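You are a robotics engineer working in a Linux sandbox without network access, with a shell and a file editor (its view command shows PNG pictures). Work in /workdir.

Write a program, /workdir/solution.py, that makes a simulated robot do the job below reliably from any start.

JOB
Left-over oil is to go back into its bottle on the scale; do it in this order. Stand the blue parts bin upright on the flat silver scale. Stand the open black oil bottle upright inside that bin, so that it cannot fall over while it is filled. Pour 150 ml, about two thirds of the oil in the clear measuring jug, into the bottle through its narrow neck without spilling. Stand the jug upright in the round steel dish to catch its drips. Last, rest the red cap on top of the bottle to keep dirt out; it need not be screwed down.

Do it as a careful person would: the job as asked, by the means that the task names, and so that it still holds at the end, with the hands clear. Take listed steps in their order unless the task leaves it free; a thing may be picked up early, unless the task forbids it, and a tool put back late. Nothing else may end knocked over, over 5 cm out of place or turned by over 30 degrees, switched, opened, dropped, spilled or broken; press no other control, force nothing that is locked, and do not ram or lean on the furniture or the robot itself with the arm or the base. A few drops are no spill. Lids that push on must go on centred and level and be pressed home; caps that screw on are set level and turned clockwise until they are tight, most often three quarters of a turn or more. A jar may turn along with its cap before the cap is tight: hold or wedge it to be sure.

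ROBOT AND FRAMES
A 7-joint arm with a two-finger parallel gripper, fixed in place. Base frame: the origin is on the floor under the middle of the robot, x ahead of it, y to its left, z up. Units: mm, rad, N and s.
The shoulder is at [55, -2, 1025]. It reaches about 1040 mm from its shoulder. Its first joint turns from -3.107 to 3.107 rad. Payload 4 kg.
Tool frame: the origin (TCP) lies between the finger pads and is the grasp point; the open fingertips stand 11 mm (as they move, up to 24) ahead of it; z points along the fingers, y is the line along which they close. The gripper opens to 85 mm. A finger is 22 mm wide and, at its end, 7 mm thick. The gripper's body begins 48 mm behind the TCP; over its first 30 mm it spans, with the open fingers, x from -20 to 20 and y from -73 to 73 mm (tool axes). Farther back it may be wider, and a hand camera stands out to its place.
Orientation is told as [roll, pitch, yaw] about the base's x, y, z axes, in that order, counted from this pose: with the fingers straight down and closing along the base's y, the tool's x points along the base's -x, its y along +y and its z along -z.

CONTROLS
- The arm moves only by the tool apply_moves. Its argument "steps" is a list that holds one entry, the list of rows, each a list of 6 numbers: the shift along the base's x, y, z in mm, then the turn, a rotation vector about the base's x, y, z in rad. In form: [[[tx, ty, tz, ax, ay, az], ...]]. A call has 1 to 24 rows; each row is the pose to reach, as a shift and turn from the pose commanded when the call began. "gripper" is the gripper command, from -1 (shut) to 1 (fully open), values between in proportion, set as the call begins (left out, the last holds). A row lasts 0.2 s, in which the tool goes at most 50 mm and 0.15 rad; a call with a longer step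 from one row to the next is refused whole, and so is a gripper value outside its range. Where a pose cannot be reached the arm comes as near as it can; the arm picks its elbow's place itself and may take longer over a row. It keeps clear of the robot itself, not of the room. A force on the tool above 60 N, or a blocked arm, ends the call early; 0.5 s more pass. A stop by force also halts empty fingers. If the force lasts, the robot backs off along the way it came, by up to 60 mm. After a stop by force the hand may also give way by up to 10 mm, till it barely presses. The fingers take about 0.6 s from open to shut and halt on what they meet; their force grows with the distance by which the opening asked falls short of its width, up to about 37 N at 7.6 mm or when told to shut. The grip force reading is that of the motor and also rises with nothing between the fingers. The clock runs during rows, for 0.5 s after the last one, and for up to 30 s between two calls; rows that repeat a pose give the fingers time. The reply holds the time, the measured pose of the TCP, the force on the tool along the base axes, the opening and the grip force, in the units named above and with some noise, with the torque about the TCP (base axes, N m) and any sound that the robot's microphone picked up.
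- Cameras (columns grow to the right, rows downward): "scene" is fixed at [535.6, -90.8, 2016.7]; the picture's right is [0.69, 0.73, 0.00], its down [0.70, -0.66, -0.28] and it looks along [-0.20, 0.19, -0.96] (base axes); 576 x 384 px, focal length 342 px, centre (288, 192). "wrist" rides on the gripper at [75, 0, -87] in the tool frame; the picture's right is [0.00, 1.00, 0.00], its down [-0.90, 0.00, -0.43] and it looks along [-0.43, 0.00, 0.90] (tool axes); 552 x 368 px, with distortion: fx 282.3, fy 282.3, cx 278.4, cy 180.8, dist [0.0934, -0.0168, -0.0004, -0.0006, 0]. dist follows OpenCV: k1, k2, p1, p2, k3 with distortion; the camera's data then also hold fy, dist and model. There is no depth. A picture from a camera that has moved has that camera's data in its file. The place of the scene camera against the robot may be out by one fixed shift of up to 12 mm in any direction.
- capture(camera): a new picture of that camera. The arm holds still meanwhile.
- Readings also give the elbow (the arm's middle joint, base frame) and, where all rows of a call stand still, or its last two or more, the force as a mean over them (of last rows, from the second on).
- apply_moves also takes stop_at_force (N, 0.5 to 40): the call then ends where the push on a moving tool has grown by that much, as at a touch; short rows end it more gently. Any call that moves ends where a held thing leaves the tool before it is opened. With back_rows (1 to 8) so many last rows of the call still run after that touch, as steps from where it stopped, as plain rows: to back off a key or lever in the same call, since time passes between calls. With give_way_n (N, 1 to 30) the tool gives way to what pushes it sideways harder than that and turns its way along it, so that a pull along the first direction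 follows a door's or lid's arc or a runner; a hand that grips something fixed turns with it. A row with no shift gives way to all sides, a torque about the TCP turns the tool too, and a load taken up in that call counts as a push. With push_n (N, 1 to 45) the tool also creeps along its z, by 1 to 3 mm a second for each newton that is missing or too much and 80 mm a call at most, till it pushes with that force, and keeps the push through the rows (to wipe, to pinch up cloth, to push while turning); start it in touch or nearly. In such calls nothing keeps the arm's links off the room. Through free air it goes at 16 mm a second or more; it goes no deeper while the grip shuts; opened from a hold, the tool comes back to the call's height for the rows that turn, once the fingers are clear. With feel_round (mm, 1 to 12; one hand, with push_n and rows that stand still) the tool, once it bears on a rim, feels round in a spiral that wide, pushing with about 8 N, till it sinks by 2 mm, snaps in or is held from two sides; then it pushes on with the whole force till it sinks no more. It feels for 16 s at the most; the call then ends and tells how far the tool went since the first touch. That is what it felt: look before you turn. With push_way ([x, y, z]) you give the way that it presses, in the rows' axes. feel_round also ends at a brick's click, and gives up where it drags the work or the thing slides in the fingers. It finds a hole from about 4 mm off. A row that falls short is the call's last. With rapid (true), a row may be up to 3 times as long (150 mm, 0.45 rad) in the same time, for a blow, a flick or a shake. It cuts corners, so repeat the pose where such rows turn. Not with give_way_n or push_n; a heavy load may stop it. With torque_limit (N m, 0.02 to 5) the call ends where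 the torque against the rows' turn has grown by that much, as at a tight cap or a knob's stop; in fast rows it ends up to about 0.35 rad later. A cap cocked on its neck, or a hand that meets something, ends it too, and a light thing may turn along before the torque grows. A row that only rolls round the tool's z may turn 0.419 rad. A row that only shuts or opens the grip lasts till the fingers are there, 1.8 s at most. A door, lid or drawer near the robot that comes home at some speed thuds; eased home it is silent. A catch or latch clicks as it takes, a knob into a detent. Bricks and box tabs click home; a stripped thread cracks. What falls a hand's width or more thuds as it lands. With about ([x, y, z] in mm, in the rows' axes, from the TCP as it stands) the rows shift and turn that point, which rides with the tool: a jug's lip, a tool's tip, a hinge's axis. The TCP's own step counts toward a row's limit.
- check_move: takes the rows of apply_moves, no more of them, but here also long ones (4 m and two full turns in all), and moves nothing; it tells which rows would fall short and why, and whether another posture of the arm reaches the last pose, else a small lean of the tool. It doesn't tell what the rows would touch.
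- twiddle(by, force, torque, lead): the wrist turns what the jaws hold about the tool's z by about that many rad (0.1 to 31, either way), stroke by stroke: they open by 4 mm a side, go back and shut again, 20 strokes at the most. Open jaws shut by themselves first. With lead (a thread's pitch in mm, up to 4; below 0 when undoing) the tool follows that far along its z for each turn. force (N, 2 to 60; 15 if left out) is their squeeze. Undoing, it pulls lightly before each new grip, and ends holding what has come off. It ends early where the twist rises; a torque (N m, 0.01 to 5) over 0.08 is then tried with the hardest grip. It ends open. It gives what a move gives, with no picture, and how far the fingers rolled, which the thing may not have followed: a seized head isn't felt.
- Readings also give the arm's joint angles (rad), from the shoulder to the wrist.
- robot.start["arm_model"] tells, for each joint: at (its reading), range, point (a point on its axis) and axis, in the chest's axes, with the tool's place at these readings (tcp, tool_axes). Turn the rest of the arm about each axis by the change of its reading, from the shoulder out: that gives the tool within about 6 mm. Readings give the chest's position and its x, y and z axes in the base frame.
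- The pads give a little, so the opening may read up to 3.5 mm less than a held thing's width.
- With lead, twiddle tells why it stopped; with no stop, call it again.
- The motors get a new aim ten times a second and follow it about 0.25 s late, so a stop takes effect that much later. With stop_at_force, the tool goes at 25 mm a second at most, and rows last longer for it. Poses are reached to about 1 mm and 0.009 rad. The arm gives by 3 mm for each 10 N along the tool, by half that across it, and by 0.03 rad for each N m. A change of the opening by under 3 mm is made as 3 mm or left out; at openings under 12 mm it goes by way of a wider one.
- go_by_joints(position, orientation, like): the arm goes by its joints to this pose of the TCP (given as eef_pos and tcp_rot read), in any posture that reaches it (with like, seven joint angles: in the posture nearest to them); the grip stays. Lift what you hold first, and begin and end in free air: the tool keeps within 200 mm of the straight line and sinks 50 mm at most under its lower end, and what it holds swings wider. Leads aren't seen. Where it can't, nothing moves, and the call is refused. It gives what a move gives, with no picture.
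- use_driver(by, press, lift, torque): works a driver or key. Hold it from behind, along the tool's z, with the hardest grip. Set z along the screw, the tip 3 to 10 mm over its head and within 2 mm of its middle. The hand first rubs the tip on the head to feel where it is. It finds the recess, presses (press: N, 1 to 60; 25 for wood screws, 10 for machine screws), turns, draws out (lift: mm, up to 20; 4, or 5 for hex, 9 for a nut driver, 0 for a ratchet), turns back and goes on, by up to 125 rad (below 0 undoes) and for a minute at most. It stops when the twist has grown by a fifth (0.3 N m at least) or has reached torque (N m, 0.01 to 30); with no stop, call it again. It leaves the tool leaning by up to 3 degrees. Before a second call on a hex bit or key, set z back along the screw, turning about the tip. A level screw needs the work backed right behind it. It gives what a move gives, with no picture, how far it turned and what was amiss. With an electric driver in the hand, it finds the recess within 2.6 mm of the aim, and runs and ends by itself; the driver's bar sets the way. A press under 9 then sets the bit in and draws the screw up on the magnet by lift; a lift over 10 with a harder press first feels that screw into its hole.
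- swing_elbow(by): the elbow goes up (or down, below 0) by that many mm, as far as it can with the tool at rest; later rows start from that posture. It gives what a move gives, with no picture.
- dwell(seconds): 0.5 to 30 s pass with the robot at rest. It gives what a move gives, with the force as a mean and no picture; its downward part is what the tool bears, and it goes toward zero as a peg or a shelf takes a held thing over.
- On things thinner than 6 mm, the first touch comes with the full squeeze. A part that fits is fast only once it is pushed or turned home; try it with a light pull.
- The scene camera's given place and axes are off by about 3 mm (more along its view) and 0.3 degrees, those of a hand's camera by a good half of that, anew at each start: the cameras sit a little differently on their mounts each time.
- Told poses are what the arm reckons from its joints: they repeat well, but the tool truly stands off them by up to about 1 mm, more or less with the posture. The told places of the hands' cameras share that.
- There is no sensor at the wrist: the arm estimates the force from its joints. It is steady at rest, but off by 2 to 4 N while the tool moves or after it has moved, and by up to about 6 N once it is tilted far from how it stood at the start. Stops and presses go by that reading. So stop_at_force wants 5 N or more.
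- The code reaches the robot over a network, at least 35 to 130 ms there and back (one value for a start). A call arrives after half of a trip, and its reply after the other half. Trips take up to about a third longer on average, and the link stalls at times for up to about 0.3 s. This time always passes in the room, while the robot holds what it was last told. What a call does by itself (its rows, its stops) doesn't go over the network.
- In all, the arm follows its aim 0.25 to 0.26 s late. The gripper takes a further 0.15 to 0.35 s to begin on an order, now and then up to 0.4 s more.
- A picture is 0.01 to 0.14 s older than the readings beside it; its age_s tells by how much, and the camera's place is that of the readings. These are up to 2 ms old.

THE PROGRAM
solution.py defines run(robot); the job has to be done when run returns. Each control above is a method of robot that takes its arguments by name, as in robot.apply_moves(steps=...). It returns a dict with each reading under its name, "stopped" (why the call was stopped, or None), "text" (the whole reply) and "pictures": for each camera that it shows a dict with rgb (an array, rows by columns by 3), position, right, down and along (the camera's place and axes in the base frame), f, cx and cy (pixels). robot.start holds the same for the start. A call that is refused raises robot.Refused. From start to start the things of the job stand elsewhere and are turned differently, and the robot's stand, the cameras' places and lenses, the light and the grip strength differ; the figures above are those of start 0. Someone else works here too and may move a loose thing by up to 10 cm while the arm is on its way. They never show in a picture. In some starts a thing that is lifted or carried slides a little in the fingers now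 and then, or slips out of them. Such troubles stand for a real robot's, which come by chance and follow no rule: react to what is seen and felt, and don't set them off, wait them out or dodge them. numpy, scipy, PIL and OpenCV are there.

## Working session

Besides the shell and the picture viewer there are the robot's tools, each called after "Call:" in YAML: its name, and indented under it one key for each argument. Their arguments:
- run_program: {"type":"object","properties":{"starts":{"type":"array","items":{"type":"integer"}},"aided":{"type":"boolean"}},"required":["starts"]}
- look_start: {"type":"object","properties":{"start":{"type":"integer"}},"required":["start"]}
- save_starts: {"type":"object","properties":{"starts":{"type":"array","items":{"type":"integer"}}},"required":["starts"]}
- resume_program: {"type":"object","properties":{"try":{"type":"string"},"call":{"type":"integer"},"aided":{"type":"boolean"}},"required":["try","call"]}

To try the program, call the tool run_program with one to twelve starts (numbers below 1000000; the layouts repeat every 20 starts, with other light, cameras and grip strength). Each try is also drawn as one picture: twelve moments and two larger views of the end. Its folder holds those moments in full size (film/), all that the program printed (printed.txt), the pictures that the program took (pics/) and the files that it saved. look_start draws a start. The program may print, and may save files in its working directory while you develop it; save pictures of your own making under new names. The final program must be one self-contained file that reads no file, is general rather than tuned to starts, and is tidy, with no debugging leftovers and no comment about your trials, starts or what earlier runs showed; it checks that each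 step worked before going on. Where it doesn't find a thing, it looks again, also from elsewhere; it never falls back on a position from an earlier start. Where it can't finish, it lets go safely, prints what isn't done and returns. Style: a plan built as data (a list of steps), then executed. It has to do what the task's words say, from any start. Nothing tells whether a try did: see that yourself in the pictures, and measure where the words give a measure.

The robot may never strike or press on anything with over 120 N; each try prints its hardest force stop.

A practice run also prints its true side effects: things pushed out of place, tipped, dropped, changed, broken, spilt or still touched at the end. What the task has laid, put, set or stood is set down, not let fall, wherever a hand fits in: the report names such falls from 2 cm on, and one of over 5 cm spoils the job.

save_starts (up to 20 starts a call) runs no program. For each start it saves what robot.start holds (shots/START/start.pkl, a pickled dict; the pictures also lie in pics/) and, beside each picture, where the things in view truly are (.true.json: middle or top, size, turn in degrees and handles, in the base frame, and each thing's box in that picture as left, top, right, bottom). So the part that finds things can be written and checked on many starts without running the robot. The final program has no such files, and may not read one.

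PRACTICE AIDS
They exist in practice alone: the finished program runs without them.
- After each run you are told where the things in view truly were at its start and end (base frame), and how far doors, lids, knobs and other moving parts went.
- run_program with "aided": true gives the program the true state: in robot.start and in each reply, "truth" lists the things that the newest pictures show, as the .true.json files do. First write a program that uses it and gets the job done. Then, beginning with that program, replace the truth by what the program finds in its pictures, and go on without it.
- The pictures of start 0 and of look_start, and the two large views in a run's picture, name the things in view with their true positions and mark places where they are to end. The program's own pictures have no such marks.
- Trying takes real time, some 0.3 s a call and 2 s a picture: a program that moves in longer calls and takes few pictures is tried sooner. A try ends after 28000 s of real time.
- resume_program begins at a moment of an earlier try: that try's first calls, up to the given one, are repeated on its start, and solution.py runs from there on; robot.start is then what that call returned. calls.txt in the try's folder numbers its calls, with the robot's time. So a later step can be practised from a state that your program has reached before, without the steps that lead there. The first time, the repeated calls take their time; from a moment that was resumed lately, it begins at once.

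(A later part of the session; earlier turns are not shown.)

```bash
cd /workdir/src; cat d_job.py | head -420
```

```text
# ---------------------------------------------------------------- the job

@dataclass
class Option:
    """One way to make a move: its cost so far, the tool's route, and what it stands for."""
    cost: float
    route: list
    choice: object = None


def drawn_back(T, distance):
    return T @ pose(-Z * distance)


def level_distance(A, B):
    return np.linalg.norm(A[:2, 3] - B[:2, 3])


class Job:
    def __init__(self, robot):
        self.arm = Arm(robot)
        self.things = {}                     # name: pose, as it last stood
        self.homes = {}                      # name: pose, as it last stood free on the bench
        self.held = self.grip = None         # the thing in the hand, and the tool's pose in its frame
        self.slid = 0.0                      # how far that thing has slid since it was taken
        self.way_out = []                    # leads the empty hand away from the thing it is at
        self.vain = []                       # places from which the wrist camera has just looked in vain
        self.doubts = {}                     # name: pose at which a glance did not show that thing plainly
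        self.weights = {}                    # name: what the scale showed once that thing was on it
        self.poured, self.stock = 0.0, None  # oil that has reached the scale, and all that the jug held
        self.unweighed = None                # (tilt or None if broken off, oil due) of a portion not yet weighed

    # ---- choosing moves

    def others(self, *but):
        things = {name: T for name, T in self.things.items() if name not in (*but, self.held)}
        return dict(things, robot=pose(self.arm.model.shoulder))

    def carried(self):
        return self.arm.pose @ inverse(self.grip)

    @staticmethod
    def load(name, grip):
        """The hand with a thing in it, as balls in the tool frame."""
        return np.vstack([hand_balls(HANDLING[name].thickness[1]), moved_balls(inverse(grip), skin(name))])

    def cheapest(self, options, what, any_posture=False, least=40.0):
        """The cheapest option in reach, and the posture to begin it in."""
        options = sorted((o for o in options if o.cost < 100), key=lambda o: o.cost)
        best = posture = None
        for first in range(0, len(options), 64):
            batch = options[first:first + 64]
            if batch[0].cost + 1 > least:
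                break
            strain, postures = self.arm.model.rate([o.route for o in batch], self.arm.joints, any_posture)
            costs = strain + [o.cost for o in batch]
            if costs.min() < least:
                best, least, posture = batch[costs.argmin()], costs.min(), postures[costs.argmin()]
        if best is None:
            raise Trouble(f"found no way to {what}")
        return best, posture

    def choose(self, options, what):
        """The best option. An empty hand also goes to where its route begins, in the posture that suits it."""
        if self.held:
            return self.cheapest(options, what)[0]
        self.back_out()
        for _ in range(6):
            best, posture = self.cheapest(options, what, any_posture=True)
            if self.arm.jump(best.route[0], posture):
                return best
        raise Trouble(f"the arm found no way to {what}")

    def back_out(self):
        """Draws the empty hand back from the thing it is at, and raises it into free air."""
        way, self.way_out = self.way_out, []
        self.arm.move(*way, speed=90)
        here = self.arm.pose
        if here[2, 3] > FREE_AIR - 10:
            return
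        outward = unit(self.arm.model.wrist(here) * (1, 1, 0))
        options = []
        for inward in (-80, 0, 80, 160):
            for lean in (0, 0.3, 0.6):
                leaning = turned_about(here[:3, 3], turn(np.cross(outward, Z), lean)) @ here
                route = [here, shifted(at_height(leaning, FREE_AIR), -inward * outward)]
                crowded = crowding(between(*route, [0.3, 1]), hand_balls(self.arm.width), self.others())
                options.append(Option(abs(inward) / 80 + 2 * lean + min(crowded, 25), route))
        self.arm.move(self.cheapest(options, "raise the hand")[0].route[1])

    # ---- looking

    def scene_picture(self):
        return Picture(self.arm.capture("scene"), arm_blocks(self.arm.model, self.arm.joints))

    def wrist_picture(self):
        hiding = finger_blocks(self.arm.pose, self.arm.width)
        if self.held:
            hiding.append(placed(self.carried(), skin(self.held)[:, :3]))
        return Picture(self.arm.capture("wrist"), hiding)

    def viewpoints(self, point, heights):
        """Tool poses from which the wrist camera has a clear view of a point, each with its cost."""
        if self.held:
            free_side = np.sign(self.grip[1, 2])
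            aims = [(free_side * aside, down) for aside in (0.15, 0.4, 0.65) for down in (-0.35, -0.15, 0.05, 0.25)]
            holds = [(turn(Z, yaw) @ turn(Y, pitch) @ self.grip[:3, :3], abs(pitch))
                     for yaw in all_round(24) for pitch in (-0.6, -0.3, 0, 0.3, 0.6)]
        else:
            aims = [(0, -0.1)]
            holds = [(tool_axes(heading, lean), 0) for heading in all_round(12) for lean in (0.35, 0.6, 0.85)]
        for (axes, cost), aim, height in itertools.product(holds, aims, heights):
            ray = axes @ unit(np.append(aim, 1) @ CAMERA_AXES)
            if -ray[2] > 0.62:
                distance = (point[2] - BENCH - height) / ray[2]
                T = pose(point - distance * ray - axes @ CAMERA_AT, axes)
                blocking = dict(self.others(), **({self.held: T @ inverse(self.grip)} if self.held else {}))
                if gap(point - np.outer(np.arange(60, distance - 40, 20), ray), blocking).min() > 18:
                    yield T, cost + distance / 40 + 15 * (1 + ray[2]) - 8

    def view(self, point, what, heights=(390, 440), dislike=lambda T: 0):
        """Brings the wrist camera to where it sees a point; gives the way back."""
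        here, options = self.arm.pose, []
        balls = self.load(self.held, self.grip) if self.held else hand_balls(85)
        for T, cost in self.viewpoints(point, heights):
            if placed(T, balls[:, :3])[:, 2].min() < BENCH + 50:
                continue
            cost += dislike(T) + sum(max(0, 10 - np.linalg.norm(placed(T, CAMERA_AT) - eye) / 15) for eye in self.vain)
            if self.held:
                over = at_height(T, max(T[2, 3], here[2, 3]))
                options.append(Option(cost + apart(here, T)[1], [here, at_height(here, over[2, 3]), over, T]))
            else:
                options.append(Option(cost, [self.arm.model.perch(T), T]))
        options = sorted(options, key=lambda o: o.cost)[:900]
        for option in options:
            option.cost += crowding(option.route[bool(self.held):], balls, self.others())
        route = self.choose(options, f"look at {what}").route
        if not self.held and self.arm.width < 80:
            self.arm.grip(85)
        self.arm.move(*route[1:])
        return route[-2::-1]

    def note_look(self, useful):
        self.vain = [] if useful else [*self.vain[-2:], placed(self.arm.pose, CAMERA_AT)]
        return useful

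    def levels(self, name):
        """The heights at which a thing may stand, the one it is thought to be at first."""
        levels = [self.things[name][2, 3]] if name in self.things else []
        levels.append(BENCH)
        if name in HANDLING and HANDLING[name].target in self.things:
            levels.append((self.things[HANDLING[name].target] @ HANDLING[name].rests[0][0])[2, 3])
        return [z for i, z in enumerate(levels) if all(abs(z - other) > 6 for other in levels[:i])]

    def surveyed(self, picture, name, level):
        """The places at which a scene picture shows a thing."""
        fits = sightings(picture, name, at_height(pose(self.arm.model.shoulder), level)[:3, 3], 950, 7)
        return [fit.pose for fit in fits if fit.match > LOOKS[name].sure]

    def survey(self, _=None):
        """Learns where all the things stand."""
        picture = self.scene_picture()
        for name in LOOKS:
            for T in self.surveyed(picture, name, BENCH)[:1]:
                self.things[name] = T
        for name in LOOKS:
            if name not in self.things:
                self.inspect(name)
        self.homes = dict(self.things)

    def knows_all(self, _):
        return set(self.things) == set(LOOKS)

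    def shows_elsewhere(self, picture, name):
        """Whether a picture shows a thing well away from its place, which is then corrected."""
        T = self.things[name]
        best = best_fit(picture, name, T)
        if level_distance(best.pose, T) < 25 or best.match < max(LOOKS[name].sure, locate(picture, name, T, 20).match + 0.1):
            return False
        self.things[name] = best.pose
        return True

    def keep_track(self):
        """Follows the things that stand free on the bench with the scene camera; gives those that were moved."""
        picture = self.scene_picture()
        taken = {part for name in HANDLING if name != self.held and self.covers(name) for part in (name, *BENEATH[name])}
        return [name for name in LOOKS if name not in (*taken, self.held) and self.shows_elsewhere(picture, name)]

    def covers(self, name):
        """Whether a thing stands on or in its target, be it only in part."""
        target = HANDLING[name].target
        outline = placed(at_height(self.things[name], self.things[target][2, 3]), skin(name)[:, :3])
        return gap(outline, {target: self.things[target]}).min() < 2

    def likely_places(self, name):
        """Where a thing was last, then wherever else the cameras show it as the hand roams over the bench."""
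        levels = self.levels(name)
        if name in self.things:
            yield from [self.things[name]] * 3
        middle = np.mean([T[:2, 3] for T in self.things.values()] or [(500, 0)], 0)
        for swing, reach in ((0, 450), (0.7, 450), (-0.7, 450), (0, 700), (0.6, 700), (-0.6, 700)):
            lookout = turn(Z, math.atan2(middle[1], middle[0]) + swing) @ (reach, 0, BENCH)
            try:
                self.view(lookout, "the bench", (480,))
            except Trouble:
                continue
            scene, wrist = self.scene_picture(), self.wrist_picture()
            for level in levels:
                fits = sightings(wrist, name, lookout + Z * (level - BENCH), 450, 5)
                yield from [fit.pose for fit in fits if fit.match > LOOKS[name].sure][:1]
                yield from self.surveyed(scene, name, level)[:1]

    def look_down(self, name, near, dislike=lambda T: 0):
        """The pose of a thing at or near a given one, as seen from above; None if it is not there."""
        self.things[name] = near
        self.view(top_of(name, near), f"the {name}", dislike=dislike)
        fit = best_stance(self.wrist_picture(), name, righted(near), self.levels(name))
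        if not self.note_look(fit.match > LOOKS[name].sure):
            return None
        return fit.pose if level_distance(near, fit.pose) < 40 else self.look_down(name, fit.pose, dislike)

    def inspect(self, name):
        """Finds a thing's pose with the wrist camera."""
        last = dict(self.things)
        for near in self.likely_places(name):
            found = self.look_down(name, near)
            self.things = dict(last)
            if found is not None:
                self.things[name] = found
                return
        raise Trouble(f"did not find the {name}")

    def pinpoint(self, name):
        """Finds a thing's pose from two sides, so that the camera's slight offset on its mount drops out."""
        self.inspect(name)
        first, side = self.things[name], self.arm.pose[:3, 1]
        looks = (self.look_down(name, first, lambda T: 10 * max(0, 0.4 + T[:3, 1] @ side)) for _ in range(3))
        second = next((T for T in looks if T is not None), first)
        if level_distance(first, second) > 15:
            raise Trouble(f"the {name} did not stay in its place")
        a, b, u, v = (complex(*p[:2]) for p in (first[:3, 3], second[:3, 3], side, self.arm.pose[:3, 1]))
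        middle = (a * v - b * u) / (v - u) if abs(v - u) > 1 else (a + b) / 2
        self.things[name] = pose((middle.real, middle.imag, first[2, 3]), first[:3, :3])

    def check_place(self, name):
        """Makes sure at a glance that a thing is still in its place. A doubt that proved idle is not raised again."""
        picture, T = self.wrist_picture(), self.things[name]
        if self.shows_elsewhere(picture, name):
            raise Trouble(f"the {name} has been moved")
        there = locate(picture, name, T, 12)
        if there.match < 0.6 * LOOKS[name].sure or level_distance(there.pose, T) > 15:
            doubted, self.doubts[name] = self.doubts.get(name), T
            if doubted is None or level_distance(doubted, T) > 6:
                raise Trouble(f"the {name} does not seem to be where it was")

    # ---- picking and placing

    def carry(self, name, grip, start, goal, rim):
        """The best way to bring a held thing from the tool pose `start` over a rim of some height to a goal."""
        balls, here, ways = self.load(name, grip), start @ inverse(grip), []
        lowest = max(here[2, 3], rim + HOVER)
        for height in sorted({lowest, max(lowest, BENCH + 190), max(lowest, BENCH + 285)}):
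            route = [self.arm.model.drawn_in(at_height(here, height) @ grip, 718), at_height(goal, height) @ grip,
                     at_height(goal, rim + HOVER) @ grip]
            crowded = crowding(route, balls, self.others(name))
            ways.append(Option(crowded + (height - lowest) / 100 + 0.3 * apart(here, goal)[1], [start, *route, goal @ grip]))
            if not crowded:
                break
        best = min(ways, key=lambda o: o.cost)
        best.cost += crowding(best.route[-2:], balls, self.others(name, *BENEATH[name]))
        return best

    def carries(self, name, grip, start):
        """Ways to carry a held thing to its place."""
        how, options = HANDLING[name], []
        target = self.things[how.target]
        for rest, cost in how.rests:
            way = self.carry(name, grip, start, target @ rest, top_of(how.target, target)[2])
            options.append(Option(way.cost + cost, way.route, rest))
        return options

    def returns(self, name, grip, start):
        """The way to carry a held thing back to where it stood on the bench."""
        return [self.carry(name, grip, start, self.homes[name], BENCH + 20)]

    def pours(self, name, grip, start):
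        """Ways to carry the jug from the tool pose `start` to the bottle and tilt it there."""
        mouth, balls, options = placed(self.things["bottle"], MOUTH), self.load(name, grip), []
        for yaw in all_round(24):
            poses = [pouring_pose(mouth, yaw, tilt) @ grip for tilt in np.radians([0, 20, 40, 55, 70, 84])]
            route = [start, at_height(start, max(start[2, 3], poses[0][2, 3])), poses[0],
                     jug_over(mouth, yaw, HOVER) @ grip, *poses]
            cost = crowding(route[1:], balls, self.others(name, "bottle")) + apart(start, poses[0])[1]
            options.append(Option(cost, route, yaw))
        return options

    def approach(self, name, onward):
        """Brings the open fingers round a thing, in a grip that suits the moves that `onward` offers."""
        how, start, options = HANDLING[name], self.things[name], []
        for grip, cost in how.grips:
            T = start @ grip
            hover = drawn_back(T, how.standoffs[0])
            route = [self.arm.model.perch(hover), hover, T]
            cost += crowding(route, hand_balls(how.opening), self.others(name))
            cost += crowding(route[:2], hand_balls(how.opening), {name: start})
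            if cost < 100:
                options += [Option(cost + o.cost, route + o.route, grip)
                            for o in onward(name, how.loaded(grip), shifted(T, Z * LIFT))]
        grip = self.choose(options, f"take the {name}").choice
        self.arm.grip(how.opening)
        for standoff in how.standoffs:
            self.arm.move(drawn_back(start @ grip, standoff))
            self.way_out = [drawn_back(start @ grip, how.standoffs[0])]
            self.check_place(name)
        self.arm.move(drawn_back(start @ grip, 45), speed=90)
        self.arm.move(start @ grip, speed=25, stop_at_force=12.0)
        return grip

    def pick(self, name, onward):
        how = HANDLING[name]
        self.pinpoint(name)
        if not self.covers(name):
            self.homes[name] = at_height(righted(self.things[name]), BENCH)
        grip = self.approach(name, onward)
        self.arm.grip(how.squeeze)
        self.held, self.grip, self.slid, self.way_out = name, how.loaded(grip), 0.0, []
        self.check_grip()
        self.arm.move(shifted(self.arm.pose, Z * LIFT), speed=40)
        self.check_grip()

    def holding(self):
        least, most = HANDLING[self.held].thickness
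        return least < self.arm.width < most

    def check_grip(self):
        if not self.holding():
            raise Trouble(f"the fingers do not hold the {self.held}")

    def lower(self, goal, above=HOVER):
        """Lowers the held thing from some height over a pose till it touches; gives how much too high it then is."""
        self.arm.move(shifted(goal @ self.grip, Z * above), speed=25, stop_at_force=12.0)
        touched = self.arm.touch_down(above + 10)
        self.check_grip()
        if not touched:
            raise Trouble(f"the {self.held} met nothing beneath it")
        return self.carried()[2, 3] - goal[2, 3]

    def seat(self, goal):
        """Feels for the place at which a snug thing slips over the rim beneath it, lifting it between the tries."""
        first = height = self.lower(goal)
        for shift in HONEYCOMB[1:]:
            if height < max(12, first - 8):
                return
            self.arm.move(shifted(self.arm.pose, Z * 6), speed=40)
            height = self.lower(shifted(goal, shift), first + 5)
        raise Trouble(f"the {self.held} did not go home")

    def put(self, name):
        """Carries the held thing to its place, lowers it till it stands, and lets go."""
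        how = HANDLING[name]
        best = self.choose(self.carries(name, self.grip, self.arm.pose), f"carry the {name}")
        self.arm.move(*best.route[1:-1], speed=130)
        self.check_grip()
        if how.target in self.keep_track():
            raise Trouble(f"the {how.target} is no longer where it was")
        goal = self.things[how.target] @ best.choice
        (self.seat if how.snug else self.lower)(goal)
        self.release(at_height(self.carried(), goal[2, 3]))

    def release(self, where):
        self.things[self.held] = righted(where)
        self.arm.grip(HANDLING[self.held].opening)
        self.held, self.way_out = None, [drawn_back(self.arm.pose, 70)]

    def let_go(self, _=None):
        """Sets a held thing back on the bench, notes where one has slipped out, and takes the hand clear."""
        name = self.held
        if name and self.holding():
            self.arm.move(shifted(self.arm.pose, Z * 15), speed=40)
            route = self.choose(self.returns(name, self.grip, self.arm.pose), f"put the {name} back").route
            self.arm.move(*route[1:-1], speed=130)
            self.lower(self.homes[name])
        if name:
            self.release(at_height(self.carried(), BENCH))
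        self.back_out()

    def is_clear(self, _):
        return not self.held and self.arm.pose[2, 3] > FREE_AIR - 10

    def transfer(self, name):
        """Brings a thing to its place. One that lies badly on its target is first taken off it again."""
        target = HANDLING[name].target
        if self.held == name:
            way = self.view(top_of(target, self.things[target]), f"the {target}")
            self.check_place(target)
            self.arm.move(*way)
        else:
            if self.covers(name):
                self.pick(name, self.returns)
                self.let_go()
            self.keep_track()
            self.pinpoint(target)
            self.pick(name, self.carries)
        self.put(name)

    def in_place(self, name):
        """Whether a thing stands upright where it belongs."""
        how = HANDLING[name]
        self.inspect(name)
        T, target = self.things[name], self.things[how.target]
        return T[2, 2] > UPRIGHT and any(level_distance(T, goal) < how.leeway and abs(T[2, 3] - goal[2, 3]) < 6
                                         for goal in (target @ rest for rest, _ in how.rests))

    def on_scale(self, name):
        """Whether a thing is in its place and the scale shows its weight."""
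        if not self.in_place(name):
            return False
        self.weights[name] = self.weigh()
```

```bash
cd /workdir/src; tail -n +421 d_job.py; cat b_things.py
```

```text
        return self.weights[name] > self.weights.get(HANDLING[name].target, 0) + 50

    # ---- pouring

    def weigh(self):
        """Reads the scale, from further places where the display is not plain."""
        for _ in range(4):
            way = self.view(placed(self.things["scale"], DISPLAY), "the display", range(220, 470, 40))
            grams = grams_shown(self.wrist_picture(), self.things["scale"])
            self.note_look(grams is not None)
            self.arm.move(*way)
            if grams is not None:
                return grams
        raise Trouble("could not read the scale")

    def tap_bottle(self, yaw):
        """Touches the mouth lightly with the jug's foot. That tells how far the jug has slid, and wakes the scale."""
        mouth = placed(self.things["bottle"], MOUTH)
        self.arm.move(jug_over(mouth, yaw, HOVER) @ self.grip, speed=90)
        slid = self.lower(jug_over(mouth, yaw, 0))
        self.grip, self.slid = pose(Z * slid) @ self.grip, self.slid + slid
        self.arm.move(jug_over(mouth, yaw, HOVER) @ self.grip, pouring_pose(mouth, yaw, 0) @ self.grip, speed=90)

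    def tilt_jug(self, yaw, tilt, rate):
        mouth, now = placed(self.things["bottle"], MOUTH), math.acos(min(1, self.carried()[2, 2]))
        tilts = np.linspace(now, tilt, math.ceil(abs(tilt - now) / rate / 0.2) + 2)
        self.arm.follow([pouring_pose(mouth, yaw, t) @ self.grip for t in tilts[1:]])

    def bring_jug(self):
        """Holds the jug ready beside the mouth; gives the way that it faces. An awkward posture calls for a new grip."""
        bearable = 10 if self.held else 40
        if not self.held:
            self.keep_track()
            self.pinpoint("bottle")
            self.pinpoint("dish")
            self.pick("jug", self.pours)
        best, _ = self.cheapest(self.pours("jug", self.grip, self.arm.pose), "pour", least=bearable)
        self.arm.move(*best.route[1:3], speed=130)
        self.tap_bottle(best.choice)
        return best.choice

    def pour_portion(self, yaw):
        """Tilts the jug further than before: briskly till the oil nears the lip, then slowly."""
        dry, tilt, due = next_portion(self.stock, self.poured)
        self.unweighed = None, 0
        try:
            self.tilt_jug(yaw, dry, 0.28)
            self.tilt_jug(yaw, tilt, 0.025)
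            self.arm.wait(6)
            self.unweighed = tilt, due
        finally:
            self.tilt_jug(yaw, 0, 0.3)
        self.tap_bottle(yaw)

    def weigh_oil(self):
        (tilt, due), poured = self.unweighed, self.weigh() - self.weights["bottle"]
        if not 0.3 * due - 8 < poured - self.poured < OIL_TO_POUR + 50:
            raise Trouble("the scale does not show the oil that was poured")
        self.poured, self.unweighed = poured, None
        if tilt:
            self.stock = poured + np.interp(tilt, TILTS, OIL_HELD)

    def pour(self, name):
        """Pours in portions and weighs after each. A jug that has slid far is set down and taken anew."""
        while not self.poured_enough(name):
            if self.stock and self.stock - self.poured < OIL_MARGIN:
                raise Trouble("the jug is empty")
            yaw = self.bring_jug()
            if self.slid < SLIDE_LIMIT and not self.unweighed:
                self.pour_portion(yaw)
            if self.unweighed:
                self.weigh_oil()
            if self.slid >= SLIDE_LIMIT:
                self.let_go()

    def poured_enough(self, _):
        return self.poured >= OIL_TO_POUR - OIL_MARGIN


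# ---------------------------------------------------------------- the plan

class Step(NamedTuple):
    words: str
    thing: str
    do: Callable
    worked: Callable


PLAN = [
    Step("find the things", None, Job.survey, Job.knows_all),
    Step("stand the bin on the scale", "bin", Job.transfer, Job.on_scale),
    Step("stand the bottle in the bin", "bottle", Job.transfer, Job.on_scale),
    Step("pour 150 ml of oil into the bottle", "jug", Job.pour, Job.poured_enough),
    Step("stand the jug in the dish", "jug", Job.transfer, Job.in_place),
    Step("rest the cap on the bottle", "cap", Job.transfer, Job.in_place),
]
WITHDRAW = Step("let go and take the hand clear", None, Job.let_go, Job.is_clear)
ATTEMPTS = 6


def carry_out(job, step, mishaps):
    """Tries a step till its check passes; tells whether it did."""
    for attempt in range(ATTEMPTS):
        try:
            if attempt:
                job.let_go()
            step.do(job, step.thing)
            if step.worked(job, step.thing):
                return True
            print(f"Could not yet {step.words}: its check failed.")
        except mishaps as mishap:
            print(f"Could not yet {step.words}: {mishap}.")
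    return False


def run(robot):
    job, left = Job(robot), list(PLAN)
    mishaps = (Trouble, robot.Refused)
    while left and carry_out(job, left[0], mishaps):
        left.pop(0)
    carry_out(job, WITHDRAW, mishaps)
    print(f"Poured {job.poured / OIL_DENSITY:.0f} ml by the scale.")
    print("Not done: " + "; ".join(step.words for step in left) + "." if left else "All steps are done.")


# ---------------------------------------------------------------- the things

# A thing's frame lies in the middle of its foot. The scale's display faces -y, and so does the bin's low front;
# the bottle's long side runs along x; the jug's handle points along +x.
DISPLAY = np.array([1.0, -86.0, 18.0])
MOUTH = np.array([0.0, 0.0, 223.0])
LIP = np.array([-72.0, 0.0, 145.0])
BAR = np.array([93.5, 0.0, 66.0])

# Upright blocks with rounded corners: middle along x, foot, top, half length, half width, corner radius.
SOLIDS = {
    "bin": [(0, 0, 125, 75, 118, 5)],
    "scale": [(0, 0, 21, 85, 110, 12)],
    "bottle": [(0, 0, 185, 59, 29, 18), (0, 185, 223, 20, 20, 20)],
    "jug": [(0, 0, 145, 60, 60, 60), (14, 30, 145, 87, 12, 5)],
    "dish": [(0, 0, 42, 75, 75, 75)],
    "cap": [(0, 0, 22, 20, 20, 20)],
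    "robot": [(0, -300, 130, 70, 70, 70)],
}


def rounded(half_x, half_y, radius, z, count, x=0.0):
    """Evenly spaced points, anticlockwise, on a level rectangle with rounded corners."""
    angle = (np.arange(65) + 0.5) * math.pi / 32
    c, s = np.cos(angle), np.sin(angle)
    line = np.stack([x + np.sign(c) * (half_x - radius) + radius * c,
                     np.sign(s) * (half_y - radius) + radius * s, np.full(65, float(z))], 1)
    return spaced(line, count)


def steps_along(line):
    return np.linalg.norm(np.diff(line, axis=0), axis=1)


def spaced(line, count, steps=None):
    """Evenly spaced points along a polyline, whose steps may be measured in another way."""
    run = np.append(0, np.cumsum(steps_along(line) if steps is None else steps))
    return np.stack([np.interp((np.arange(count) + 0.5) * run[-1] / count, run, c) for c in line.T], 1)


def top_of(name, T):
    return placed(T, Z * SOLIDS[name][-1][2])


def skin(name):
    """Points on a thing's sides, as balls of no radius."""
    points = np.vstack([rounded(half_x, half_y, radius, z, max(8, (half_x + half_y) // 6), x)
                        for x, foot, top, half_x, half_y, radius in SOLIDS[name] for z in np.linspace(foot, top, 4)])
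    return np.pad(points, ((0, 0), (0, 1)))


def hand_balls(opening):
    """Balls (x, y, z, radius) in the tool frame that enclose the hand and its camera."""
    fingers = [(0, side * y, z, radius) for side in (-1, 1)
               for y, z, radius in ((opening / 2 + 4, 8, 13), (opening / 2 + 14, -26, 20), (42, -65, 30))]
    return np.array(fingers + [(0, 0, -z, 46) for z in range(100, 320, 50)] + [(75, 0, -108, 36)], float)


def moved_balls(T, balls):
    return np.hstack([placed(T, balls[:, :3]), balls[:, 3:]])


def gap(points, things):
    """Distance of each point from the nearest of the things, which are given as name: pose."""
    least = np.full(points.shape[:-1], 1e3)
    for name, T in things.items():
        local = placed(inverse(T), points)
        for x, foot, top, half_x, half_y, radius in SOLIDS[name]:
            out = np.abs(local[..., :2] - (x, 0)) - (half_x - radius, half_y - radius)
            level = np.linalg.norm(np.maximum(out, 0), axis=-1) - radius
            upright = np.maximum(foot - local[..., 2], local[..., 2] - top)
            least = np.minimum(least, np.hypot(np.maximum(level, 0), np.maximum(upright, 0)))
    return least


def crowding(route, balls, things):
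    """Cost of how near balls that ride with the tool come to the things along a route."""
    poses = resample(route, 25, 0.12)
    points = np.einsum("pij,bj->pbi", poses[:, :3, :3], balls[:, :3]) + poses[:, None, :3, 3]
    room = (gap(points, things) - balls[:, 3]).min()
    return 12 * (max(0, 30 - room) / 30) ** 2 + 100 * (room < 3)


@dataclass(frozen=True)
class Handling:
    """How a thing is taken and where it is to go."""
    grips: list           # (tool pose in the thing's frame, cost)
    standoffs: tuple      # distances from the grip at which the hand pauses to look
    opening: float        # of the fingers on their way in and out
    squeeze: float        # opening asked while it is held
    thickness: tuple      # least and most opening that a good hold reads
    target: str           # the thing it is to stand on or in
    rests: list           # (its pose in the target's frame, cost)
    leeway: float         # how far it may stand from that place
    sag: float = 0.0      # how far it tips forward in the fingers once it is lifted
    snug: bool = False    # whether it goes home only where it is centred exactly

    def loaded(self, grip):
        """The tool's pose in the thing's frame once the fingers bear its weight."""
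        return turned_about(grip[:3, 3], turn(Y, self.sag)) @ grip


def grip_on(point, heading, lean):
    """The tool pose that has a point between the pads, near their ends."""
    axes = tool_axes(heading, lean)
    return pose(point - 9 * axes[:, 2], axes)


HANDLING = {
    "bin": Handling(
        grips=[(pose((73 * wall, 10, 96), tool_axes(way * math.pi / 2, lean)), 2 * abs(lean))
               for wall in (1, -1) for way in (1, -1) for lean in (0, 0.35, -0.35)],
        standoffs=(120,), opening=40, squeeze=0, thickness=(1.2, 7), target="scale",
        rests=[(standing(x, 30, 18, way * math.pi / 2), abs(x) / 4) for way in (1, -1) for x in (0, -10, 10)],
        leeway=22),
    "bottle": Handling(
        grips=[(grip_on(Z * (212 + 5 * math.sin(lean)), heading, lean), 3 * lean + abs(math.sin(heading)))
               for heading in all_round(8) for lean in (0, 0.3, 0.6, 0.9)],
        standoffs=(90,), opening=80, squeeze=0, thickness=(29, 43), target="bin",
        rests=[(standing(0, 0, 4, way * math.pi / 2), 0) for way in (1, -1)],
        leeway=40),
    "jug": Handling(
        grips=[(grip_on(BAR, side * math.pi / 2, lean), 8 * (lean - 1.05)) for side in (1, -1) for lean in (1.05, 1.22)],
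        standoffs=(190, 75), opening=26, squeeze=0, thickness=(6.5, 14), target="dish",
        rests=[(standing(0, 0, 14, yaw), 0) for yaw in all_round(18)],
        leeway=16, sag=0.04),
    "cap": Handling(
        grips=[(pose((0, 0, 26), tool_axes(heading, lean)), 4 * lean) for heading in all_round(8) for lean in (0, 0.3)],
        standoffs=(190, 70), opening=72, squeeze=34, thickness=(35, 44), target="bottle",
        rests=[(standing(0, 0, 207.6, yaw), 0) for yaw in all_round(8)],
        leeway=7, snug=True),
}
BENEATH = {"bin": ("scale",), "bottle": ("bin", "scale"), "jug": ("dish",), "cap": ("bottle", "bin", "scale")}
LIFT, HOVER = 40, 45
UPRIGHT = math.cos(math.radians(4.5))

# Where a snug thing is tried, nearest first: a honeycomb of shifts 1.4 mm apart.
HONEYCOMB = sorted((1.4 * np.array([a + b / 2, b * 0.866, 0]) for a in range(-3, 4) for b in range(-3, 4)),
                   key=np.linalg.norm)[:31]


# ---------------------------------------------------------------- pouring

OIL_DENSITY = 0.91
OIL_TO_POUR, OIL_MARGIN = 150 * OIL_DENSITY, 7
AFTERFLOW = 6.5     # oil that comes when a tilt is merely repeated
DRY_TILT, FIRST_TILT = math.radians(55), math.radians(69)
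SLIDE_LIMIT = 20

# Oil (g) that the jug still holds when it is tilted by so many degrees.
TILTS, OIL_HELD = np.radians([56, 60, 64, 68, 72, 76, 80, 84, 88]), np.array([345, 268, 202, 147, 101, 63, 33, 14, 4])


def pouring_pose(mouth, yaw, tilt):
    """The jug tilted with its lip just over the mouth; nearer upright it is drawn up and back to stay clear."""
    away = max(0.0, 1 - tilt / DRY_TILT)
    axes = turn(Z, yaw) @ turn(Y, -tilt)
    lip = mouth + turn(Z, yaw) @ (6 + 40 * away, 0, 14 + 171 * away ** 1.3)
    return pose(lip - axes @ LIP, axes)


def jug_over(mouth, yaw, height):
    """The jug upright, with its foot at some height over the mouth."""
    return standing(*(mouth + Z * height), yaw) @ pose(-25 * X)


def tilt_that_leaves(oil):
    return np.interp(oil, OIL_HELD[::-1], TILTS[::-1])


def next_portion(stock, poured):
    """A tilt at which no oil comes yet, the tilt to go on to, and the oil that this should pour.

    The first portion is a cautious one. It shows how much oil there is, so that the next can make up the rest."""
    lack = OIL_TO_POUR - poured
    if stock is None:
        return DRY_TILT, FIRST_TILT, lack - 0.6 * OIL_TO_POUR
    left = stock - poured
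    return tilt_that_leaves(left) - 0.06, tilt_that_leaves(left - 1.12 * lack + AFTERFLOW), lack
```

```bash
cd /workdir/src; cat x16.py x15.py fake.py z_dev.py z_fault.py logs.sh both.sh x11.py sub.py
```

```text
import sys
exec(open('/workdir/src/fake.py').read().split("if __name__")[0])
np.set_printoptions(suppress=True,linewidth=200,precision=2)
d=pickle.load(open('/workdir/runs/028_start153/p12_find_bin.pkl','rb')); F=Fake(13); F.q=d['joints'][None]; j=Job(F); J[0]=j; j.arm.note(F.rep()); j.things=dict(d['scene']); j.homes=dict(F.T)
print(j.things['bin'],j.things['scale'][:3,3],j.homes['bin'][:3,3])
name='bin'; how=HANDLING[name]; start=j.things[name]
for grip,cost in how.grips:
    T=start@grip; hover=drawn_back(T,120); route=[j.arm.model.perch(hover),hover,T]
    o=j.returns(name,how.loaded(grip),shifted(T,Z*LIFT))[0]; balls=j.load(name,grip)
    print(round(crowding(route,hand_balls(40),j.others(name))),round(crowding(route[:2],hand_balls(40),{name:start})),round(o.cost),{k:round(crowding(o.route[1:4],balls,{k:v})) for k,v in j.others(name).items()},round(crowding(o.route[-2:], balls, j.others(name,'scale'))),j.arm.model.rate([route+o.route],j.arm.joints,True)[0])
for grip,cost in how.grips[:1]+how.grips[6:7]:
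    T=start@grip; hover=drawn_back(T,120); route=[j.arm.model.perch(hover),hover,T]+j.returns(name,how.loaded(grip),shifted(T,Z*LIFT))[0].route
    for P in route: print(P[:3,3].round(),P[:3,2],round(np.linalg.norm(j.arm.model.wrist(P))),j.arm.model.rate([[P,P]],j.arm.joints,True)[0])
import sys
exec(open('/workdir/src/fake.py').read().split("if __name__")[0])
np.set_printoptions(suppress=True,linewidth=200)
_tr=Kinematics.track; S={}
_am=Fake.apply_moves
def am(s,steps,**k):
    K=s.K
    def tr(q,g,r):
        q2,c=_tr(K,q,g,r); at,R,p,_=K.forward(q2); h=J[0].held if J[0] else None; key='jug' if h=='jug' else 'other'
        e=S.setdefault(key,dict(sig=9,gap=999,mast=0,lim=9,err=0,dq=0,elb=9999))
        Jm=np.concatenate([np.cross(_,at[:,None]-p)/300,_],2); e['sig']=min(e['sig'],np.linalg.svd(Jm[0])[1][-1]); e['gap']=min(e['gap'],gap(np.vstack([np.linspace(p[0,1],p[0,3],6),np.linspace(p[0,3],p[0,5],6)]),{k:v for k,v in J[0].things.items() if k!=h}).min() if J[0] else 999); e['mast']=max(e['mast'],K.near_mast(p,at)[0]); e['lim']=min(e['lim'],np.minimum(q2-K.low,K.high-q2).min()); e['err']=max(e['err'],np.linalg.norm(at[0]-g[0,:3,3])); e['dq']=max(e['dq'],np.abs(q2-q).max()); e['elb']=min(e['elb'],p[0,3,2]); return q2,c
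    K.track=tr; r=_am(s,steps,**k); del K.track; return r
Fake.apply_moves=am
for a in sys.argv[1:]:
    n=int(a); rng=np.random.default_rng(n); S.clear(); L.clear()
    def mv(T):
        if n>=20:
            for k in T: T[k]=shifted(T[k]@standing(0,0,0,rng.uniform(-.15,.15)),np.append(rng.uniform(-8,8,2),0))
    f=Fake(n%20,mv); t=time.time()
    with contextlib.redirect_stdout(io.StringIO()) as o: run(f)
    if 'Could' in o.getvalue(): print(o.getvalue()[:300])
    print(n,round(time.time()-t),' | '.join(k+' '+' '.join(f'{x}={y:.2g}' if y<99 else f'{x}={y:.0f}' for x,y in e.items()) for k,e in S.items()),' '.join(f"{a[0][:4]}:{a[1]}+{a[2]}" for a in L if a[0] in('pour','take the jug')),flush=True)
# kinematic stand-in for the robot, to try the planner offline
import contextlib, io, sys, pickle, json, time, math, numpy as np, os
os.chdir('/tmp')
exec(''.join(open('/workdir/src/'+f).read() for f in ('a_core.py','b_things.py','c_vision.py','c_vision2.py','c_ocr.py','d_job.py')))
exec(open('/workdir/src/z_dev.py').read().split('class Dev')[0])
class Fake:
    class Refused(Exception): pass
    def __init__(s,n,move=None):
        s.start=pickle.load(open(f'/workdir/shots/{n}/start.pkl','rb')); s.T=true_poses(json.load(open(f'/workdir/shots/{n}/pics/000_scene.true.json'))['things'])
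        if move: move(s.T)
        s.K=Kinematics(s.start); s.q=np.array([s.start['joint angles']]); s.w=85; s.t=0; s.worst=0; s.room=1e3; s.swing=0
    def cur(s): at,R,_,_=s.K.forward(s.q); return pose(at[0],R[0])
    def rep(s,stopped=None):
        T=s.cur(); return {'eef_pos':T[:3,3].tolist(),'tcp_rot':Rotation.from_matrix(T[:3,:3]@TOOL_DOWN).as_euler('xyz').tolist(),'joint angles':s.q[0].tolist(),'width':s.w,'stopped':stopped}
    def apply_moves(s,steps,gripper=None,stop_at_force=None):
        A=s.cur(); s.t+=.5+.2*len(steps[0]); prev=np.zeros(6); assert len(steps[0])<=24
        if gripper is not None: s.w=(gripper+1)*42.5
        for r in steps[0]:
            r=np.array(r); assert np.linalg.norm((r-prev)[:3])<=50 and np.linalg.norm(Rotation.from_matrix(turn(r[3:],1)@turn(prev[3:],1).T).as_rotvec())<=.15,(r,prev); prev=r
            s.q,c=s.K.track(s.q,pose(A[:3,3]+r[:3],turn(r[3:],1)@A[:3,:3])[None],4); s.worst=max(s.worst,c[0])
            if stop_at_force==6 and r[2]<-44: return s.rep('touch')
        return s.rep()
    def go_by_joints(s,position,orientation,like):
        q=s.q+np.linspace(0,1,30)[:,None]*(np.array(like)-s.q); at,R,pts,_=s.K.forward(q); b=hand_balls(s.w)
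        P=np.einsum('pij,bj->pbi',R,b[:,:3])+at[:,None]; s.room=min(s.room,(gap(P,{k:v for k,v in J[0].things.items()})-b[:,3]).min()); s.swing+=np.abs(q[-1]-q[0]).max(); dip=min(at[0,2],at[-1,2])-at[:,2].min(); off=np.linalg.norm(np.cross(at-at[0],unit(at[-1]-at[0]+1e-6)),axis=1).max()
        if dip>50: L.append((f'JUMP dip{dip:.0f} off{off:.0f} dq{np.abs(q[-1]-q[0]).max():.1f}',5,0))
        s.q=np.array([like]); s.t+=7; return s.rep()
    def dwell(s,seconds): s.t+=seconds; return s.rep()
J=[None]; L=[]
Job.holding=lambda s:True
Job.wrist_picture=Job.scene_picture=lambda s:None
def _sv(s,_): J[0]=s; s.things.update(s.arm.robot.T); s.homes=dict(s.things)
Job.survey=_sv; Job.check_place=lambda s,n:None; Job.keep_track=lambda s:[]
PLAN[0]=PLAN[0]._replace(do=_sv)
best_stance=lambda p,n,near,l: Fit(1,near)
grams_shown=lambda p,S: 342 if not J[0].weights else 881+(0 if not J[0].unweighed else round(195-np.interp(J[0].unweighed[0],TILTS,OIL_HELD)))
_ch=Job.cheapest
def ch(s,options,what,any_posture=False,least=40):
    b,p=_ch(s,options,what,any_posture,least)
    if 0: T=b.route[-1]; e=placed(inverse(s.things['scale']),placed(T,CAMERA_AT))-DISPLAY; L.append((f'EYE{e.round()} up{(T@inverse(s.grip))[2,:3].round(1)}',9,0))
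    L.append((what,round(b.cost,1),round(s.arm.model.rate([b.route],s.arm.joints,any_posture)[0][0],1))); return b,p
Job.cheapest=ch
if __name__=='__main__':
  for n in map(int,sys.argv[1:]):
    L.clear(); f=Fake(n); t=time.time(); 
    with contextlib.redirect_stdout(io.StringIO()) as o: run(f)
    if 'All steps' not in o.getvalue() or 'Could' in o.getvalue(): print(o.getvalue())
    print(n,'sim',round(f.t),'cpu',round(time.time()-t),'worst',round(f.worst,1),'room',round(f.room),'swing',round(f.swing),' '.join(f"{a[0].replace('the ','').replace('look at ','L.')}:{a[1]}+{a[2]}" for a in L if a[1]+a[2]>4),flush=True)


# ======== development only
import pickle, time as _time
np.set_printoptions(suppress=True, linewidth=200)
NAMES = {'bin': 'parts bin', 'bottle': 'motor oil bottle', 'jug': 'measuring jug', 'cap': 'lid', 'scale': 'kitchen scale', 'dish': 'steel parts dish'}
def log(*a):
    with open('log.txt', 'a') as f: print(*a, file=f)
def true_poses(truth):
    raw = {t['name']: t for t in truth or []}; out = {}
    for k, n in NAMES.items():
        if n in raw:
            t = raw[n]; T = standing(t['centre'][0], t['centre'][1], t['foot_top_z'][0], math.radians(t['yaw']))
            out[k] = T @ pose((-14, 0, 0)) if k == 'jug' else T
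    if 'scale' not in out and 'kitchen scale pan' in raw:
        t = raw['kitchen scale pan']; out['scale'] = standing(*t['top'][:2], 860, math.radians(t['yaw'])) @ pose((0, -18, 0))
    if 'dish' not in out and 'dish' in raw: out['dish'] = standing(*raw['dish']['top'][:2], 860, 0)
    return out
class Dev: n = 0; T = {}; job = None; label = 'x'; raw = {}; touched = set(); clock = 0
def _wrap(cls, name, before=None, after=None):
    f = getattr(cls, name)
    def g(s, *a, **k):
        if before: before(s, *a)
        r = f(s, *a, **k)
        if after: after(s, r, *a)
        return r
    setattr(cls, name, g)
def _capture(s, camera):
    rep = s.robot.capture(camera=camera); Dev.n += 1; j = Dev.job; now = true_poses(rep.get('truth')); Dev.raw = {t['name']: t for t in rep.get('truth') or []}
    if j.held: Dev.touched.add(j.held)
    for k, T in now.items():
        if k in Dev.T and k not in Dev.touched and level_distance(T, Dev.T[k]) > 5: log('MOVED', Dev.n, Dev.label, k, (T - Dev.T[k])[:3, 3].round(0), round(math.degrees(yaw_of(T) - yaw_of(Dev.T[k]))), 'tcp', s.pose[:3, 3].round(0), 'at', T[:3, 3].round(0), 't', rep.get('clock'))
    Dev.T.update(now)
    pickle.dump(dict(pic=rep['pictures'][camera], pose=s.pose, joints=s.joints, width=s.width, truth=rep.get('truth'), all=dict(Dev.T), scene=dict(j.things), held=j.held, grip=j.grip), open(f'p{Dev.n:02d}_{Dev.label}{"_s" if camera == "scene" else ""}.pkl', 'wb'))
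    return rep['pictures'][camera]
Arm.capture = _capture
def _err(name, T):
    if name not in Dev.T: return ''
    G = Dev.T[name]; p = LOOKS[name].period or 1e-9
    return f"{(T - G)[:3, 3].round(1)} {math.degrees((yaw_of(T) - yaw_of(G) + p / 2) % p - p / 2):.1f}"
def _label(l): Dev.label = l
def _init(s, r, robot): Dev.job = s; Dev.T = true_poses(robot.start.get('truth'))
_wrap(Job, '__init__', after=_init)
_wrap(Job, 'survey', lambda s, *a: _label('survey'))
_wrap(Job, 'look_down', lambda s, n, *a: _label('find_' + n), lambda s, r, n, *a: log('look', Dev.n, n, r is not None, Dev.m, r is not None and _err(n, r), 'LEAN' if r is not None and r[2, 2] < .999 else ''))
_wrap(Job, 'pinpoint', after=lambda s, r, n: log('pinpoint', n, _err(n, s.things[n])))
_wrap(Job, 'check_place', lambda s, n: _label('near_' + n), lambda s, r, n: log('near', Dev.n, n, Dev.m))
_wrap(Job, 'keep_track', lambda s: _label('track'), lambda s, r: r and log('TRACK', Dev.n, [(n, _err(n, s.things[n])) for n in r]))
_wrap(Job, 'weigh', lambda s: _label('read'), lambda s, r: log('weigh', r, s.unweighed and s.unweighed[0] and round(math.degrees(s.unweighed[0]), 1) or ''))
_wrap(Job, 'lower', after=lambda s, r, *a: log('touch', s.held, round(r, 1)))
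_wrap(Arm, 'jump', after=lambda s, r, T, q: r or log('REFUSED', T[:3, 3].round(0), s.joints, q.round(2)))
_wrap(Job, 'let_go', lambda s, *a: s.held and log('RECOVER', s.held, s.arm.width, s.arm.pose[:3, 3].round(0)))
_best_fit, _best_stance, _reading = best_fit, best_stance, grams_shown
def best_fit(*a): r = _best_fit(*a); Dev.m = round(float(r.match), 2); return r
def best_stance(*a): r = _best_stance(*a); Dev.m = round(float(r.match), 2); return r
def grams_shown(p, S):
    r = max(reading(p, S, d, b) for d in (3, 4) for b in (2, 3.5, 5)); log('ocr', Dev.n, round(float(r[0]), 2), round(float(r[1]), 2), r[2]); return _reading(p, S)
def _pouring(s, seconds):
    if not Dev.raw: return
    _label('pour'); s.capture('scene'); j = Dev.job; t = Dev.raw.get(NAMES['jug'])
    if t: log('pouring', (placed(inverse(j.carried()), t['centre']) - [14, 0, 72.5]).round(0), t['tilt'])
_wrap(Arm, 'wait', after=lambda s, r, sec: _pouring(s, sec))

# ======== fault injection (development only)
_rng = np.random.default_rng(int(_time.time() * 1000) % 2 ** 31); _done = set()
def _once(key):
    if key in _done: return False
    _done.add(key); return True
def _jolt(s, name):
    for _ in range(200):
        a, r = _rng.uniform(0, 6.3), _rng.uniform(45, 100); T = shifted(s.things[name] @ standing(0, 0, 0, _rng.uniform(-.3, .3)), r * np.array([math.cos(a), math.sin(a), 0]))
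        if gap(placed(T, skin(name)[:, :3]), s.others(name)).min() > 12: break
    log('FAULT', name, (T - s.things[name])[:3, 3].round(0)); s.things[name] = T
MODE = '@MODE@'
if MODE == 'pick':
    _wrap(Job, 'approach', lambda s, n, o: _once(n) and _jolt(s, n))
if MODE == 'target':
    _wrap(Job, 'pick', after=lambda s, r, n, o: n in ('bin', 'jug') and _once(n) and _jolt(s, HANDLING[n].target))
if MODE == 'drop':
    _lower = Job.lower
    def lower(s, goal, above=HOVER):
        if s.held in ('bin', 'bottle') and _once(s.held):
            home = s.homes[s.held]; way = unit((home - goal)[:3, 3] * (1, 1, 0))
            by = way * _rng.uniform(50, 150) if s.held == 'bin' else np.append(_rng.uniform(-30, 30, 2), 0); log('FAULT drop', s.held, by.round(0))
            s.arm.move(shifted(s.arm.pose, by)); s.arm.move(shifted(goal @ s.grip, by + Z * 25), speed=60); s.arm.grip(HANDLING[s.held].opening); s.arm.grip(0); s.check_grip(); raise Trouble('dropped')
        return _lower(s, goal, above)
    Job.lower = lower
#!/bin/sh
# logs.sh run-prefix [pattern]: compact logs
for d in /workdir/runs/$1_start*; do echo "== ${d##*start}: $(grep -E "${2:-FAULT|REFUSED|TRACK|LEAN|MOVED|RECOVER|touch|pouring|weigh|inhand|False [0-9.]+ \[|near.*True}" $d/log.txt | sed 's/  */ /g; s/touch /t./; s/pouring /P/; s/inhand /I/; s/weigh /W/; s/\[ /[/' | tr '\n' ';')"; done
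#!/bin/sh
# both.sh script args... : splits the args over two processes
s=$1; shift; a=; b=; i=0; for x in "$@"; do if [ $((i%2)) = 0 ]; then a="$a $x"; else b="$b $x"; fi; i=$((i+1)); done
export OMP_NUM_THREADS=1; python3 $s $a > /tmp/f1 2>&1 & python3 $s $b > /tmp/f2 2>&1; wait; cat /tmp/f1 /tmp/f2 | sort -n
exec(open('/workdir/src/vh.py').read())
np.set_printoptions(suppress=True,linewidth=200,precision=1)
for r in sorted(glob.glob('/workdir/runs/%s_start*'%sys.argv[1])):
    fs=sorted(glob.glob(r+'/p*.pkl'),key=lambda f:int(f.split('/p')[-1].split('_')[0])); A=load(fs[-1])['all']
    rel=lambda a,b,p=(0,0,0):(placed(inverse(A[b]),placed(A[a],p)))
    print(r[-3:],'dish in jug',rel('dish','jug'),'bin on scale',rel('bin','scale'),'bottle in bin',rel('bottle','bin'),'cap',rel('cap','bottle'))
def sub(fn,*pairs):
    s=open(fn).read()
    for a,b in zip(pairs[::2],pairs[1::2]):
        if isinstance(a,tuple):
            i=s.index(a[0]); j=s.index(a[1],i) if a[1] else len(s); s=s[:i]+b+s[j:]
        else:
            assert s.count(a)==1,(fn,a,s.count(a)); s=s.replace(a,b)
    open(fn,'w').write(s)
```

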